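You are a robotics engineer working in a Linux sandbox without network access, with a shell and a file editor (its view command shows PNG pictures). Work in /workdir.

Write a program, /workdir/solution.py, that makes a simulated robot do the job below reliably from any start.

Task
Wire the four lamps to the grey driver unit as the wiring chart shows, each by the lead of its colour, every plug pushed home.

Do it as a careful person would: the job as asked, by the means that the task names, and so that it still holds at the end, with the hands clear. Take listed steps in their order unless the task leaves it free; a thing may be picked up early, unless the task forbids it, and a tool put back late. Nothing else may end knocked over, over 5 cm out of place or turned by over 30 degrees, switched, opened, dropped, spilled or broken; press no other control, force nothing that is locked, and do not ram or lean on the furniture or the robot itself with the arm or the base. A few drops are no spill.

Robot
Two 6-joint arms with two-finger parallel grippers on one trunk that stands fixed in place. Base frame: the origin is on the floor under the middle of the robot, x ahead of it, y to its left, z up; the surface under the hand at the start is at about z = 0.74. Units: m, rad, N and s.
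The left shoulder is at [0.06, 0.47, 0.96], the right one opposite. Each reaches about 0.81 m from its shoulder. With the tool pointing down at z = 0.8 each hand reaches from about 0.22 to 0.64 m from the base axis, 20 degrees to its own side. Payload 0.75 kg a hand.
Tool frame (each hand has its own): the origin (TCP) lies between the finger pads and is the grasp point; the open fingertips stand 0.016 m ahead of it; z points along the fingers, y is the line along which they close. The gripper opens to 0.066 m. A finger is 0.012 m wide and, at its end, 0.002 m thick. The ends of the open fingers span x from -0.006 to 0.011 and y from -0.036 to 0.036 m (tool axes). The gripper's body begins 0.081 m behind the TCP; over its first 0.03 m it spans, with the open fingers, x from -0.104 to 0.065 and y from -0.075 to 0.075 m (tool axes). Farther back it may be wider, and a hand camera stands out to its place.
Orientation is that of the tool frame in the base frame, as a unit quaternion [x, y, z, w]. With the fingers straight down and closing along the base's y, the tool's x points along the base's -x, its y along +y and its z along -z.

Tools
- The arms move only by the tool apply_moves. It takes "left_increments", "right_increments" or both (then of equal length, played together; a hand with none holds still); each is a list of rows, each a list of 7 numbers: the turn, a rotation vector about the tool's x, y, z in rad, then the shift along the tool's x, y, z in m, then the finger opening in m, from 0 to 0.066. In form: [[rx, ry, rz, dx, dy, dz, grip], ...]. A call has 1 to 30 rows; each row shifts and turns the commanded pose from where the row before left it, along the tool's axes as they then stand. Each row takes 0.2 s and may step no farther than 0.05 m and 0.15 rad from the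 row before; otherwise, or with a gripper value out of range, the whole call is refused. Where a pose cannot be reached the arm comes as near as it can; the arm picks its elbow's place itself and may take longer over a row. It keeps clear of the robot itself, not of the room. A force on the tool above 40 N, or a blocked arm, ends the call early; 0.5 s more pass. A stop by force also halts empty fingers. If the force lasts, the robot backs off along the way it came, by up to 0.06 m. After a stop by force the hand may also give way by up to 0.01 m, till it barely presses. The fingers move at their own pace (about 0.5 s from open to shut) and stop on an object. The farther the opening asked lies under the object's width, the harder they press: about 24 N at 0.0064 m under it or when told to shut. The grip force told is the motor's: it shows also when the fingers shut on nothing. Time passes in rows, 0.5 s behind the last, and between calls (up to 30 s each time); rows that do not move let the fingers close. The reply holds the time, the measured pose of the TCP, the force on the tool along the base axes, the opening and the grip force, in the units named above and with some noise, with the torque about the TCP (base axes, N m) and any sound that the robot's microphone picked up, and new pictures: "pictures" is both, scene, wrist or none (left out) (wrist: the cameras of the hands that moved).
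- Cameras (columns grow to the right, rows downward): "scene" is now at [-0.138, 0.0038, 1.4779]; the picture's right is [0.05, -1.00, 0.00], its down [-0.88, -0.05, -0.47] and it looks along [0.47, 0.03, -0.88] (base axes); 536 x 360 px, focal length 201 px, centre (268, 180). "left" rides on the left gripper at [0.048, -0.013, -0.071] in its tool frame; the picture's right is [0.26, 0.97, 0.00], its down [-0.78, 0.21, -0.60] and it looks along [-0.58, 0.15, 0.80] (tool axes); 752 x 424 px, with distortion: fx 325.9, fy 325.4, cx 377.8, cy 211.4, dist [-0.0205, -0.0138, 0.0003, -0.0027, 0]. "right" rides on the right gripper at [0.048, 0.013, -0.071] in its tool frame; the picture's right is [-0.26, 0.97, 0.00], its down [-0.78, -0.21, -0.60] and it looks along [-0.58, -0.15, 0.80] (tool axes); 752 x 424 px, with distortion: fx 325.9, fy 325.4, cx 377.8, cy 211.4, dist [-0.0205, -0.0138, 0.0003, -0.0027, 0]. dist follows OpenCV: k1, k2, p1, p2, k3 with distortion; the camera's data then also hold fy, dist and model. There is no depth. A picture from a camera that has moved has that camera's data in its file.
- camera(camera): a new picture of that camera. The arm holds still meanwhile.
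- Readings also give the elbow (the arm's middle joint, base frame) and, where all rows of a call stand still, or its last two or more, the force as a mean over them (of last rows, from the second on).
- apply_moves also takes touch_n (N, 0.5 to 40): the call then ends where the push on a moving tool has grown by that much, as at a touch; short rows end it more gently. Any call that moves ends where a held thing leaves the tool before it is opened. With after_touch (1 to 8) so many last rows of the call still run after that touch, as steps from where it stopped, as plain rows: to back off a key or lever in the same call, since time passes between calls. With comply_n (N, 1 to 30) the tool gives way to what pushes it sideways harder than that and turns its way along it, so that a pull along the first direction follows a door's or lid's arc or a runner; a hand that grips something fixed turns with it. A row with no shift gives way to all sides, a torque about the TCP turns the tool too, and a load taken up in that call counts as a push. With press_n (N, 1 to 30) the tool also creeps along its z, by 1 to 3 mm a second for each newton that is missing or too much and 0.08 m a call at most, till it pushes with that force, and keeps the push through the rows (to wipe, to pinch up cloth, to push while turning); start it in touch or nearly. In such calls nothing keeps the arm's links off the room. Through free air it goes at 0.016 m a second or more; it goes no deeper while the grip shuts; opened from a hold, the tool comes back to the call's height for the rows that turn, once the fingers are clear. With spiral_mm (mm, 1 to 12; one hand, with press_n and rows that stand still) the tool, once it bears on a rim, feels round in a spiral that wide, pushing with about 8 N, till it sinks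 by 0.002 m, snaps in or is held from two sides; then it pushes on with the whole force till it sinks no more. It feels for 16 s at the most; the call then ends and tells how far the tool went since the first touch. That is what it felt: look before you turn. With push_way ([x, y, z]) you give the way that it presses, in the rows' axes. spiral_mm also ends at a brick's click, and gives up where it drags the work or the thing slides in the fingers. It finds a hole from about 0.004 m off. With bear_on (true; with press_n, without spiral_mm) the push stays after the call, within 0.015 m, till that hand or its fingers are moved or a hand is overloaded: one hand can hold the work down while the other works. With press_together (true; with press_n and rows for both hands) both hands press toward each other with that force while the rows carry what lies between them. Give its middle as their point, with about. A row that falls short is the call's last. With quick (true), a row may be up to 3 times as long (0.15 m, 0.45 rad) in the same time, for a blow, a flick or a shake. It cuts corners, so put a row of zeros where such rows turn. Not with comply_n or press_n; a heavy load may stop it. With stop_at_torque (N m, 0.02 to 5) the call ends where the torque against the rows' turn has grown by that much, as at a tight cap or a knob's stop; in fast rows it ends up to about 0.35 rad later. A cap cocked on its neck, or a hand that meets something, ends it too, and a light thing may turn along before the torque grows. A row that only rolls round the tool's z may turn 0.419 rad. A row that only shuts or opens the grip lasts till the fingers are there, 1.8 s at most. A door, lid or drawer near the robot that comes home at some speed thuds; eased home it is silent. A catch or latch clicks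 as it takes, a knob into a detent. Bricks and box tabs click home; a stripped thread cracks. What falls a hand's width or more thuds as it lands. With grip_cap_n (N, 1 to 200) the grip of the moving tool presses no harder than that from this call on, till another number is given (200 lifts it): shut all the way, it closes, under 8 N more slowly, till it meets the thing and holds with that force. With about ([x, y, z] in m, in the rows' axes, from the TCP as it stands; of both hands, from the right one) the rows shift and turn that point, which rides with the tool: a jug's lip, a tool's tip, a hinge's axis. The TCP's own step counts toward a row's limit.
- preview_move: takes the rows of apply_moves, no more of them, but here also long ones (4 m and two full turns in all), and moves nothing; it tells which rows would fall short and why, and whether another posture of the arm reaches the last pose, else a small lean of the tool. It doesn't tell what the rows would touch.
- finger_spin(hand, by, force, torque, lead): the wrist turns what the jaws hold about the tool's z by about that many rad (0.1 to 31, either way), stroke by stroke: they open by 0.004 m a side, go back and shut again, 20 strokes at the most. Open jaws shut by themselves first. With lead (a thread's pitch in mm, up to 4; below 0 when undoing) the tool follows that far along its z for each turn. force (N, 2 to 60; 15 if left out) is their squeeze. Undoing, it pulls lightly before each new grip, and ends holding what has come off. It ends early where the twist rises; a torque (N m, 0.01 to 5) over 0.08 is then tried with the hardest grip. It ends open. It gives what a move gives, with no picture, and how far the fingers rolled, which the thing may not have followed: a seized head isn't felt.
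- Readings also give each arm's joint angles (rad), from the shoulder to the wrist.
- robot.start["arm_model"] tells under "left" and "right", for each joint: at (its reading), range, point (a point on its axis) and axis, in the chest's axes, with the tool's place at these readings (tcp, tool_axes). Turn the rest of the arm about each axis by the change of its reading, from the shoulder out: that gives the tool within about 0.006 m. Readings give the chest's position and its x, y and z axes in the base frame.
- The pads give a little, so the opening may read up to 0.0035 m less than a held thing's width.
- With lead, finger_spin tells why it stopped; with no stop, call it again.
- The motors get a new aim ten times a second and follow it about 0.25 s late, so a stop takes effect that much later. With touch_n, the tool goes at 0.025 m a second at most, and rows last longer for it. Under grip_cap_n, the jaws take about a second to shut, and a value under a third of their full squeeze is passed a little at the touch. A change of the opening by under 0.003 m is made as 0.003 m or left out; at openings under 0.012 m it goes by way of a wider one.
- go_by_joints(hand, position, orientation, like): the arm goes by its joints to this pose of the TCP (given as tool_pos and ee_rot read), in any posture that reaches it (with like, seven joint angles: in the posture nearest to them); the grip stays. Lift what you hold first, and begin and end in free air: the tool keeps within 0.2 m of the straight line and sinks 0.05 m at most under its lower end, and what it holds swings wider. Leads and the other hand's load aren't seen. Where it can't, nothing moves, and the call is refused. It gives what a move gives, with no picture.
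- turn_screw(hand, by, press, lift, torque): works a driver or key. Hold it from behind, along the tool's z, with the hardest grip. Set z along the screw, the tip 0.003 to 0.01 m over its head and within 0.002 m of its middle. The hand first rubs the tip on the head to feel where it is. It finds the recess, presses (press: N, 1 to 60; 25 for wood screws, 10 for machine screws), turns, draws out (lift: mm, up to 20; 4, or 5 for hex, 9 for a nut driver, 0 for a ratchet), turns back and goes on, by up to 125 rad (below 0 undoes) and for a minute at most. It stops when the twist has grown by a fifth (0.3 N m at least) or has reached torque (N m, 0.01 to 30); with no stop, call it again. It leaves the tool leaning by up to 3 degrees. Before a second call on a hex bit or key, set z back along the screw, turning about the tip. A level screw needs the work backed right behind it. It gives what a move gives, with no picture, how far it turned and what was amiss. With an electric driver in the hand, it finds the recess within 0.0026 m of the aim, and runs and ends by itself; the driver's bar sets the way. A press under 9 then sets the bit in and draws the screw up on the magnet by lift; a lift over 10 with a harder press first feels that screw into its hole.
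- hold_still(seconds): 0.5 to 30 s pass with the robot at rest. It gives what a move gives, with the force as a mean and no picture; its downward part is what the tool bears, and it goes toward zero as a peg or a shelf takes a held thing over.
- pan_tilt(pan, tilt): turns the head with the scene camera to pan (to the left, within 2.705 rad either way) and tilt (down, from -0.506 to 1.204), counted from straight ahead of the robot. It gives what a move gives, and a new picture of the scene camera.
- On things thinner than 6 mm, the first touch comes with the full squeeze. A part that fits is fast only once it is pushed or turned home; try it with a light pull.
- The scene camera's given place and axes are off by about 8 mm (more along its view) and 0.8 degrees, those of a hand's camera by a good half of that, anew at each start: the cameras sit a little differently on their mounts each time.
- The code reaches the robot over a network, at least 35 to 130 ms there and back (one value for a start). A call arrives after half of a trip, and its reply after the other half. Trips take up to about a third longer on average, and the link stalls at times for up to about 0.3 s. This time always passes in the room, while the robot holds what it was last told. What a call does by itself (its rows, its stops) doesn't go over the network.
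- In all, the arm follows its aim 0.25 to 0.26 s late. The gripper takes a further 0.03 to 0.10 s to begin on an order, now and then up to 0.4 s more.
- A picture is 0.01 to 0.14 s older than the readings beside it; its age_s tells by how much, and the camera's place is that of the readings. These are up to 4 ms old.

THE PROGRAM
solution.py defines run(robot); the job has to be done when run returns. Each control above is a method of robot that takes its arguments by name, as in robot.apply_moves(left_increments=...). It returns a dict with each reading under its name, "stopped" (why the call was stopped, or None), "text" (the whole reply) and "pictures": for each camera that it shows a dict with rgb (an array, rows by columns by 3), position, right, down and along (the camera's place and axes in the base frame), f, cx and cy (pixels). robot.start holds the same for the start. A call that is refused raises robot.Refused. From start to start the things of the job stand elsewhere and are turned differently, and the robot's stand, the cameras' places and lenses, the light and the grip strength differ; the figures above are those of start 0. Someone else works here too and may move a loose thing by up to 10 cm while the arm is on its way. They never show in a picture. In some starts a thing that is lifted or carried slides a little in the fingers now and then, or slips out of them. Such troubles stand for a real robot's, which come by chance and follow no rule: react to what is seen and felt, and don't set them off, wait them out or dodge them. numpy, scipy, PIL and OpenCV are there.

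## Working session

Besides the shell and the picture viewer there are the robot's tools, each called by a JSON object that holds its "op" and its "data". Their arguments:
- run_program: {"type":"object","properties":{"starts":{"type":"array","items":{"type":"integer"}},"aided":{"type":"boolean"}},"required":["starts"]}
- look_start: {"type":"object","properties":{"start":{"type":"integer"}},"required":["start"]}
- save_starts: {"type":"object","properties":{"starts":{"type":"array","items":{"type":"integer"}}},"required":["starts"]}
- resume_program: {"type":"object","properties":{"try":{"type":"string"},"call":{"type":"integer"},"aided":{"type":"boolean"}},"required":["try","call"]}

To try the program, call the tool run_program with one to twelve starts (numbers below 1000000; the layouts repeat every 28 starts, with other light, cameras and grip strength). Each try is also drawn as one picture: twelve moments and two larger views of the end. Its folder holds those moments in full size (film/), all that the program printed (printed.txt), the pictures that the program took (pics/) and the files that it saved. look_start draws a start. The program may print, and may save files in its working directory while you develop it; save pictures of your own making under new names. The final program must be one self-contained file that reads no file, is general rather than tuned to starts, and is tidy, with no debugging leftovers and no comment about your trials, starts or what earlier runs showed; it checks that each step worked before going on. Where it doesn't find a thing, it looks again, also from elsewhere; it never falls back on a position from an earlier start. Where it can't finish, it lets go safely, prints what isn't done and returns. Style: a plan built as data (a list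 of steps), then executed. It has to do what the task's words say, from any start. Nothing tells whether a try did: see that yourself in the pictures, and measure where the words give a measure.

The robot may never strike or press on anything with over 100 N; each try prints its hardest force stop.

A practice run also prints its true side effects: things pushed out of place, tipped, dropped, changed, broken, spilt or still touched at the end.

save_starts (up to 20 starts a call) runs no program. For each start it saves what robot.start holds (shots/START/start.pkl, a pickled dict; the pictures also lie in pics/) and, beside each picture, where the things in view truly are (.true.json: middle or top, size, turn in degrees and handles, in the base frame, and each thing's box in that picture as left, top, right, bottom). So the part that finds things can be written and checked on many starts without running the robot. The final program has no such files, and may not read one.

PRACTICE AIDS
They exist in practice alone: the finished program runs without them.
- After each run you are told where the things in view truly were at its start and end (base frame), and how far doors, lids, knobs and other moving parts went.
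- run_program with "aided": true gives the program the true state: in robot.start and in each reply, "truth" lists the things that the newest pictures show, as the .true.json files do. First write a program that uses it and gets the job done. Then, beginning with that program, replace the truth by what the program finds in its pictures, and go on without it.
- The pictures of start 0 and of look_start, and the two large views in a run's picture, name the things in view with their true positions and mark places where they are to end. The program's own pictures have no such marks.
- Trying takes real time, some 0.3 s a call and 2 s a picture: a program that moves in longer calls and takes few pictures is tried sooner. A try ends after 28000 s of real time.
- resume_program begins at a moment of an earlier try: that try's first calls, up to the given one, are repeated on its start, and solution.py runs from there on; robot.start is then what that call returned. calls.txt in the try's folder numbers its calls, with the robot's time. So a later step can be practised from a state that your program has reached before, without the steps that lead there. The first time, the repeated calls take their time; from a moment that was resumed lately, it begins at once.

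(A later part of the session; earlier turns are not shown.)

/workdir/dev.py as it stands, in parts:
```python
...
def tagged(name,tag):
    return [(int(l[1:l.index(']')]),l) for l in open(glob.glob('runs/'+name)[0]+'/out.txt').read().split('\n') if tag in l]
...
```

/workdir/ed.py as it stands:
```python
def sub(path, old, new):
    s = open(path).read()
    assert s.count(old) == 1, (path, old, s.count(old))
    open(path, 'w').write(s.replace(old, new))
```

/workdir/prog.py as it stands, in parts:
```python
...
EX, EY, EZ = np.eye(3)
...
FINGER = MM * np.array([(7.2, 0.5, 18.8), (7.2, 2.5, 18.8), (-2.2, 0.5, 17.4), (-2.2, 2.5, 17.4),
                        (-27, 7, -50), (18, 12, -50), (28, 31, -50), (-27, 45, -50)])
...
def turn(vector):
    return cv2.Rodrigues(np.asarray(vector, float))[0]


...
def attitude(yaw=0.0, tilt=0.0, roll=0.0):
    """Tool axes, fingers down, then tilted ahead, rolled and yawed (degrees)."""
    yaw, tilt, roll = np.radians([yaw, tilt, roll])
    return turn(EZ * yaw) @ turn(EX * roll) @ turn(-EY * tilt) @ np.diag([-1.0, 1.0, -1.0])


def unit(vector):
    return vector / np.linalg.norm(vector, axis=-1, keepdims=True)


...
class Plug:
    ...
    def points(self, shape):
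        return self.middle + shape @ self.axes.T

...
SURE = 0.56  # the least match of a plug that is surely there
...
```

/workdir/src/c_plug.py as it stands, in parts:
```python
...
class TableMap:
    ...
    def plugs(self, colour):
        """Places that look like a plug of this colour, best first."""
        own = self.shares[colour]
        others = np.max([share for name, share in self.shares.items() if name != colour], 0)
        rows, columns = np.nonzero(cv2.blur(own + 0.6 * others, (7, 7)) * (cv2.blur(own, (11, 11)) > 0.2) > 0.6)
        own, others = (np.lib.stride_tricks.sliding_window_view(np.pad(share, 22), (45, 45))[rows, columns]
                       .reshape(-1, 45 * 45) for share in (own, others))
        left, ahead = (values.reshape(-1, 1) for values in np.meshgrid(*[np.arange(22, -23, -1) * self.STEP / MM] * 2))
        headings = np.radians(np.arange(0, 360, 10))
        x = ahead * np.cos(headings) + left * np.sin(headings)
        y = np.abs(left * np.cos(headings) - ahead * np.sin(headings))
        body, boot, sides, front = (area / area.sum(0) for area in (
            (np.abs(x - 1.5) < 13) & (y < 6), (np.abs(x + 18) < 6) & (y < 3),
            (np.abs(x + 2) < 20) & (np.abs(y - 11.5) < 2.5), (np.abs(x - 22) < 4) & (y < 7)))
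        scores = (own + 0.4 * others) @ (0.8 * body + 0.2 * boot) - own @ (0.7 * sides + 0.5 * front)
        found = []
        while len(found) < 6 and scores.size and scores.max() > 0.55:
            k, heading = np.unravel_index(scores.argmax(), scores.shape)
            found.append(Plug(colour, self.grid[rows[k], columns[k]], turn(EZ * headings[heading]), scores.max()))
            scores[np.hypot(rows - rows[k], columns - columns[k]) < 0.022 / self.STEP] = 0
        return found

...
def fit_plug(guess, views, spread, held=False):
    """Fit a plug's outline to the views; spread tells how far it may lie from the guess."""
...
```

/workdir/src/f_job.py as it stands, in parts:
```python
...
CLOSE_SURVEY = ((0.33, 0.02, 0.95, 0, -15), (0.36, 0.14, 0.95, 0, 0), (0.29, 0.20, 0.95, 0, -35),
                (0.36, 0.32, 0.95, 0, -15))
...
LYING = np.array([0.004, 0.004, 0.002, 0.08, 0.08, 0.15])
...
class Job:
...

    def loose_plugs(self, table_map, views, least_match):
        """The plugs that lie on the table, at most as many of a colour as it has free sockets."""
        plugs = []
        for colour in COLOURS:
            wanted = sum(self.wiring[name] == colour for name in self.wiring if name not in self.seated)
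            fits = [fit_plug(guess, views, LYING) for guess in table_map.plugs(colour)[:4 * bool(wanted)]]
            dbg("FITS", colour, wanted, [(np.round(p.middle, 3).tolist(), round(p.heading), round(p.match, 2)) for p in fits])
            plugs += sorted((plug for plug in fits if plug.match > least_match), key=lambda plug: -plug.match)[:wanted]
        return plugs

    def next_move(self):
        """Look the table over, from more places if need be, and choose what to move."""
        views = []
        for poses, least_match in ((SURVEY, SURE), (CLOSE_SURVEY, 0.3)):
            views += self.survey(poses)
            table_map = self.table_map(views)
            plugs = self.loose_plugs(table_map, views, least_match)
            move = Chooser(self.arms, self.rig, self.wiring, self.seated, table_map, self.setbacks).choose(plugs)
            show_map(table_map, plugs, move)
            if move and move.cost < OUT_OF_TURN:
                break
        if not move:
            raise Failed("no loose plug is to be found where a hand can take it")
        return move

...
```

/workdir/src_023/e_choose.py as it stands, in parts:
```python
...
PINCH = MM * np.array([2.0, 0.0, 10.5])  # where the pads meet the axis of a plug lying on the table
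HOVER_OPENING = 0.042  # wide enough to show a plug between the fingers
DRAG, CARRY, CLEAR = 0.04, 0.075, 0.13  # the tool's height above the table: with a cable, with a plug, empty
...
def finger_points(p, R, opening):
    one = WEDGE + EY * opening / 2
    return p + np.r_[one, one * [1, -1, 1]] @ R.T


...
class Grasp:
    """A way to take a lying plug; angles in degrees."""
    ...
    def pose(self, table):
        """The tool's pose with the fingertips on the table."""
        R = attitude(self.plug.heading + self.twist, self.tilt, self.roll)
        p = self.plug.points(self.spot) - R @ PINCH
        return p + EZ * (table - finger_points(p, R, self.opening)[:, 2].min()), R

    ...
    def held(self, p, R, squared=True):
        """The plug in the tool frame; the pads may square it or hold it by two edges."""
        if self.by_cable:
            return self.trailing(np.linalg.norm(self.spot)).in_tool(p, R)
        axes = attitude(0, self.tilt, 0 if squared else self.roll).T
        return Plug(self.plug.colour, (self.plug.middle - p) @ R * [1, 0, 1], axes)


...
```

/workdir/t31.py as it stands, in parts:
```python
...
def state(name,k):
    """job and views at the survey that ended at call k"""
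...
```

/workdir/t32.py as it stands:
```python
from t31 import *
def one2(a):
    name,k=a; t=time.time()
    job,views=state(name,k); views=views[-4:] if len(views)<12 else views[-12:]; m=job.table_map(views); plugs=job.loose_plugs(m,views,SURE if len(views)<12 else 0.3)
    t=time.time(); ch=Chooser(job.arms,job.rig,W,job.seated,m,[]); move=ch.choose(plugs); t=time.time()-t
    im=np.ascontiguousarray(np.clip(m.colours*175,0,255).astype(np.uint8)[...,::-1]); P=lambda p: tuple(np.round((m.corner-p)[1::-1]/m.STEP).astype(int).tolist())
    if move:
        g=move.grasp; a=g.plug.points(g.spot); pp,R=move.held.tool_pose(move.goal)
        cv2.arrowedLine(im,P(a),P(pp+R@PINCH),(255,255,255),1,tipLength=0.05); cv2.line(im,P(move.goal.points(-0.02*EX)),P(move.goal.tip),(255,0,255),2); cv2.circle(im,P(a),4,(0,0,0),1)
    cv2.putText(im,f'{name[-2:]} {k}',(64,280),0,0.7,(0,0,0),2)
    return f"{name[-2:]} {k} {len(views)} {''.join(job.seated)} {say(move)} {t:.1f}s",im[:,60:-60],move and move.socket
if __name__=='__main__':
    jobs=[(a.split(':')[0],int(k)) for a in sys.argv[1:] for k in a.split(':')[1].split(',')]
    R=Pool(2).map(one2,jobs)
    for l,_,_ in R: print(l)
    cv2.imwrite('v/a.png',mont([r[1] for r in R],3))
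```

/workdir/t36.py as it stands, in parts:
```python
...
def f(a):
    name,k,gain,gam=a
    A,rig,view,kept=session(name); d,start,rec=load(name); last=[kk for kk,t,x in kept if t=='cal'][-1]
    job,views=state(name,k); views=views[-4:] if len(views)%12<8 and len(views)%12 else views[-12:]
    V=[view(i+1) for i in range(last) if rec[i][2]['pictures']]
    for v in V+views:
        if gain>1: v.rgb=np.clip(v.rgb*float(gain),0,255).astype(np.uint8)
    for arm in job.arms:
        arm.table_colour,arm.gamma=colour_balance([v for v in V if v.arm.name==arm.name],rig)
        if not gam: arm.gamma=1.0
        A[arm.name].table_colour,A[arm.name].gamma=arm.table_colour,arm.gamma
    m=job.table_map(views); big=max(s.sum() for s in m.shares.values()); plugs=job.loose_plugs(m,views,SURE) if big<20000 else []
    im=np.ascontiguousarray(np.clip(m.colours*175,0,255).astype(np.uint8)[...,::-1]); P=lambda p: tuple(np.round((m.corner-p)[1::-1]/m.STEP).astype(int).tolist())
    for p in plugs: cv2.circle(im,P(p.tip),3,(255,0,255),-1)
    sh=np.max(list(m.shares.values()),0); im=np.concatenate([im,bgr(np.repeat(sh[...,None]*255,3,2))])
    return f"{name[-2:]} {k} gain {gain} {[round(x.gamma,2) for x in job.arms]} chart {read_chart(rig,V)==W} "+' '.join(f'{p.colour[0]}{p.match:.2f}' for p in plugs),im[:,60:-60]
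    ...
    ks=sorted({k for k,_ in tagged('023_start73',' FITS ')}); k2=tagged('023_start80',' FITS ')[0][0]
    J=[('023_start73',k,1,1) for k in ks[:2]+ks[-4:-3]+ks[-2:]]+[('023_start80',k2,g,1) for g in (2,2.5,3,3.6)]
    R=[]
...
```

View /workdir/v/a.png

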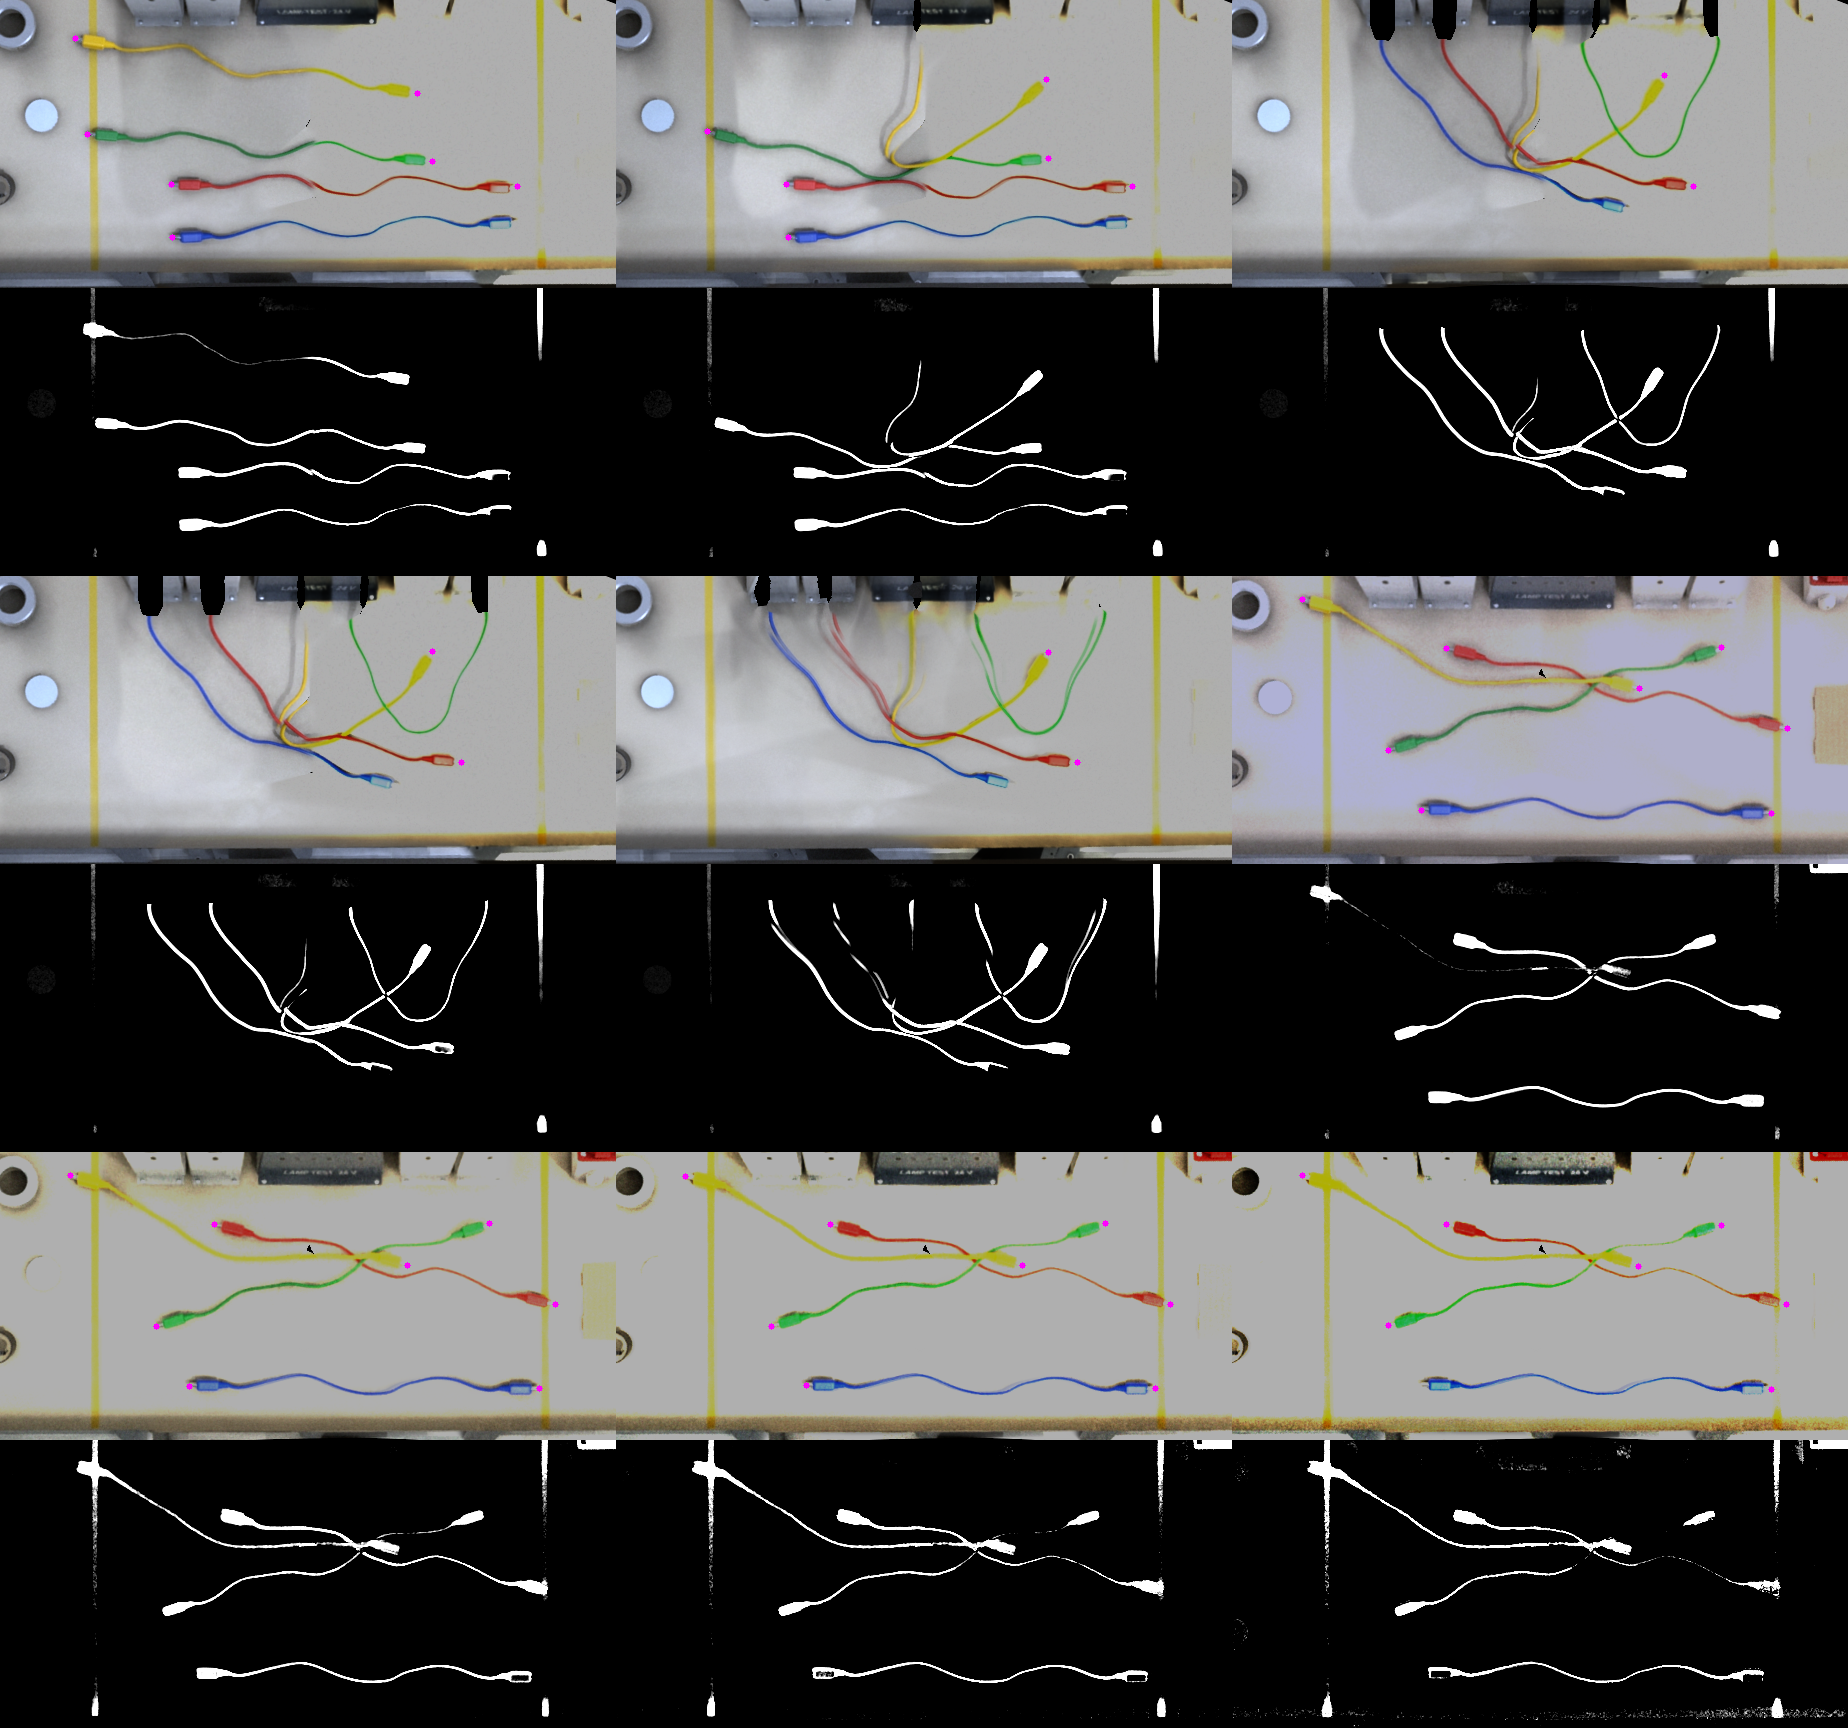

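```bash
cd /workdir && python - <<'E'
from ed import sub
sub('src/f_job.py','''    def loose_plugs(self, table_map, views, least_match):''','''    def loose_plugs(self, maps, views, least_match):''')
sub('src/f_job.py','''            fits = [fit_plug(guess, views, LYING) for guess in table_map.plugs(colour)[:4 * bool(wanted)]]
''','''            fits = []
            for table_map in maps:
                sure = [plug.middle for plug in fits if plug.match > SURE]
                guesses = table_map.plugs(colour) if len(sure) < wanted else []
                fits += [fit_plug(guess, views, LYING) for guess in guesses
                         if all(np.linalg.norm(guess.middle - middle) > 0.022 for middle in sure)]
''')
sub('src/f_job.py','''            table_map = self.table_map(views)
            plugs = self.loose_plugs(table_map, views, least_match)
''','''            table_map = self.table_map(views)
            singles = [self.table_map([view]) for view in views if poses is CLOSE_SURVEY]
            plugs = self.loose_plugs([table_map, *singles], views, least_match)
''')
sub('src/c_plug.py','while len(found) < 6 and','while len(found) < 4 and')
sub('t36.py',"job.loose_plugs(m,views,SURE)","job.loose_plugs([m]+[job.table_map([v]) for v in views if len(views)>4],views,SURE)")
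sub('t36.py',"+[('023_start80',k2,g,1) for g in (2,2.5,3,3.6)]","")
sub('t36.py',"ks[:2]+ks[-4:-3]+ks[-2:]","ks[2:3]+ks[-5::2]")
sub('t32.py',"job.loose_plugs(m,","job.loose_plugs([m]+[job.table_map([v]) for v in views if len(views)>4],")
E
time timeout 500 python t36.py
cat > t37.py <<'E'
# every close survey of the recent runs: what the single maps add
from t31 import *
for d in sorted(glob.glob('runs/02[0123]*')):
    name=d[5:]
    if name=='023_start73': continue
    ks=sorted({k for k,_ in tagged(name,' FITS ')})
    for a,k in zip(ks,ks[1:]):
        if k-a<20 and not [1 for kk,_ in tagged(name,' MOVE ') if a<=kk<k]:
            job,views=state(name,k); views=views[-12:]; m=job.table_map(views); t=time.time()
            P0=job.loose_plugs([m],views,0.3); P1=job.loose_plugs([m]+[job.table_map([v]) for v in views],views,0.3)
            s=lambda P:' '.join(f'{p.colour[0]}({p.middle[0]:.2f},{p.middle[1]:.2f}){p.match:.2f}' for p in P)
            print(name,k,f'{time.time()-t:.0f}s','same' if s(P0)==s(P1) else s(P0)+' -> '+s(P1),flush=True)
E
timeout 500 python t37.py
```

```text
73 122 gain 1 [1.0, 3.43] chart True r0.86 r0.74 y0.79 g0.92 g0.75 b0.88 b0.77
73 355 gain 1 [1.0, 3.43] chart True r0.78 y0.81 b0.85
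73 400 gain 1 [1.0, 3.43] chart True r0.75 y0.79 b0.82
73 446 gain 1 [1.0, 3.43] chart True r0.76 y0.81 b0.80
real	0m38.511s
user	0m38.417s
sys	0m2.178s
Traceback (most recent call last):
  File "/workdir/t37.py", line 6, in <module>
    ks=sorted({k for k,_ in tagged(name,' FITS ')})
                            ~~~~~~^^^^^^^^^^^^^^^
  File "/workdir/dev.py", line 58, in tagged
    return [(int(l[1:l.index(']')]),l) for l in open(glob.glob('runs/'+name)[0]+'/out.txt').read().split('\n') if tag in l]
                                                ~~~~^^^^^^^^^^^^^^^^^^^^^^^^^^^^^^^^^^^^^^^
FileNotFoundError: [Errno 2] No such file or directory: 'runs/020_start0/out.txt'
```

```bash
cd /workdir && sed -i "s/02\[0123\]/02[123]/" t37.py && timeout 550 python t37.py | head -50
```

```text
021_start49 220 7s same
021_start54 556 4s same
021_start54 613 3s same
021_start54 646 3s same
021_start54 705 3s same
021_start54 814 2s same
021_start54 848 3s same
022_start60 481 4s same
022_start60 520 3s same
022_start60 555 3s same
022_start60 672 4s same
022_start60 701 4s same
022_start60 796 4s same
023_start86 246 7s same
```

```bash
cd /workdir && python - <<'E'
from ed import sub
sub('src/c_plug.py','''        rows, columns = np.nonzero(cv2.blur(own + 0.6 * others, (7, 7)) * (cv2.blur(own, (11, 11)) > 0.2) > 0.6)
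''','''        spots = np.argwhere(cv2.blur(own + 0.6 * others, (7, 7)) * (cv2.blur(own, (11, 11)) > 0.2) > 0.6)
        rows, columns = spots[::len(spots) // 8000 + 1].T
''')
E
python pic.py 023_start78:60 023_start80:65,162 023_start86:214; python sum.py 023_start78 023_start80 | head -20 | cut -c1-150
```

```text
== runs/023_start78
[57] yR t20 r24 w0 a-6 >3 s12 c3.9: FAIL the fingers do not get down beside the plug
[75] yL t30 r0 w-15 a-2 >B s0 c0.9: E snap@20 [B 0.98 0.1]
[116] yR t30 r24 w15 a-2 >3 s12 c5.4: E snap@17 [3 0.98 0.1]
[157] gR t30 r12 w15 a-2 >4 s0 c1.6: E snap@20 [4 0.97 0.5]
[200] gL t30 r0 w0 a-2 >D s0 c0.2: E snap@17 [D 0.98 -0.1]
[240] bL t30 r0 w-15 a-2 >C s0 c0.7: E snap@20 [C 0.99 -0.7]
[281] bL t20 r0 w0 a-2 >1 s0 c1.3: E snap@17 [1 0.99 0.4]
[322] rL t30 r0 w-15 a-2 >A s0 c0.8: E snap@20 [A 0.97 -0.4]
[363] rL t30 r0 w0 a-2 >2 s0 c1.2: E snap@17 [2 0.93 0.5] [1 0.99 0.4] [2 0.95 0.4] [A 0.98 -0.5] [B 0.96 -0.3] [C 0.99 -0.8] [D 0.99 -0.3] [3 0.98 -0
[414] calls 414 real 1126 cpu 72 clock 648.8
== runs/023_start80
[63] yL t20 r-24 w0 a-6 >B s-12 c4.9: FAIL the fingers do not get down beside the plug
[80] rR t30 r0 w0 a-2 >A s12 c1.5: E snap@17 [A 0.94 -0.1]
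[120] rL t20 r0 w0 a-2 >2 s0 c0.6: E snap@17 [2 0.98 0.5]
[159] yL t30 r-24 w0 a-2 >B s-12 c5.5: FAIL the fingers do not get down beside the plug
[177] yL t30 r0 w-16 a-43 >None s0 c7.1 set_aside: g2.3
[204] yL t30 r0 w0 a-2 >B s-12 c1.5: E snap@17 [B 0.99 0.2]
[245] yR t30 r12 w0 a-2 >3 s0 c7.5: E snap@17 [3 0.98 0.6]
[288] gR t20 r0 w0 a-45 >None s0 c6.5 set_aside: g2.9
```

View /workdir/v/a.png

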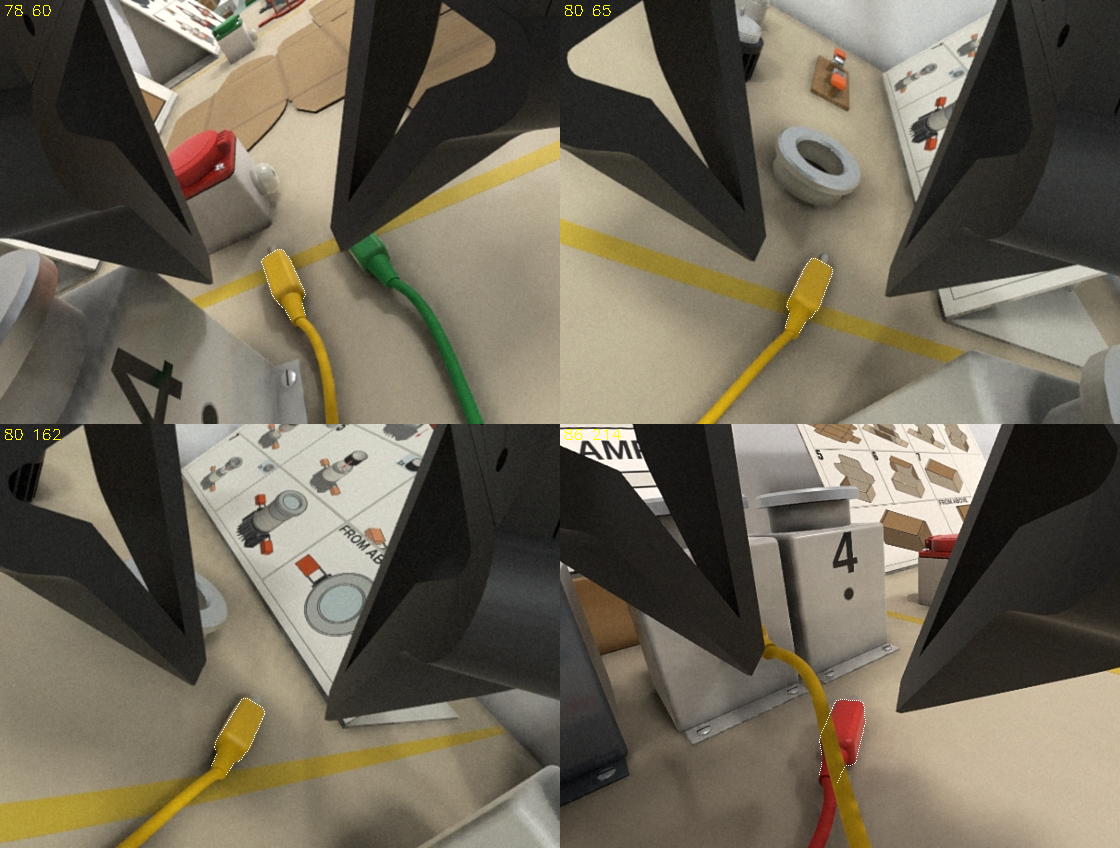

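```bash
cd /workdir && python - <<'E'
from ed import sub
sub('src/e_choose.py','''        """The tool's pose with the fingertips on the table."""
        R = attitude(self.plug.heading + self.twist, self.tilt, self.roll)
        p = self.plug.points(self.spot) - R @ PINCH
''','''        """The tool's pose with the fingertips on the table, equally far from the spot."""
        R = attitude(self.plug.heading + self.twist, self.tilt, self.roll)
        across = unit(R[:, 1] * [1, 1, 0])
        p = self.plug.points(self.spot) - R @ PINCH - across * (across @ R @ (FINGERTIPS - PINCH))
''')
sub('src/e_choose.py','''HOVER_OPENING =''','''FINGERTIPS = FINGER[:4].mean(0) * [1, 0, 1]
HOVER_OPENING =''')
E
cat > t38.py <<'E'
from t31 import *
pl=Plug('red',np.array([0.4,0.1,0.7465]),turn(EZ*1.2))
for roll in (0,12,24,-24):
    g=Grasp(None,pl,-0.002*EX,0,30,roll,0.021,0); p,R=g.pose(0.74); f=finger_points(p,R,0.021); n=len(f)//2
    print(roll,[((x[:4]-pl.middle)@pl.axes*1e3).mean(0).round(1) for x in (f[:n],f[n:])],(g.held(p,R).middle*1e3).round(1))
E
python t38.py && ./b.sh && rm -rf src_024 && cp -r src src_024
```

```text
0 [array([ 1.4, 12. , -3.5]), array([  1.4, -12. ,  -3.5])] [ 1.9 -0.  14.3]
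12 [array([ 1.4, 11.7,  1.6]), array([  1.4, -11.7,  -3.4])] [ 3.2  0.  16.6]
24 [array([ 1.4, 11. ,  6.4]), array([  1.4, -11. ,  -3.4])] [ 4.4 -0.  18.6]
-24 [array([ 1.4, 11. , -3.4]), array([  1.4, -11. ,   6.4])] [ 4.4  0.  18.6]
built
```

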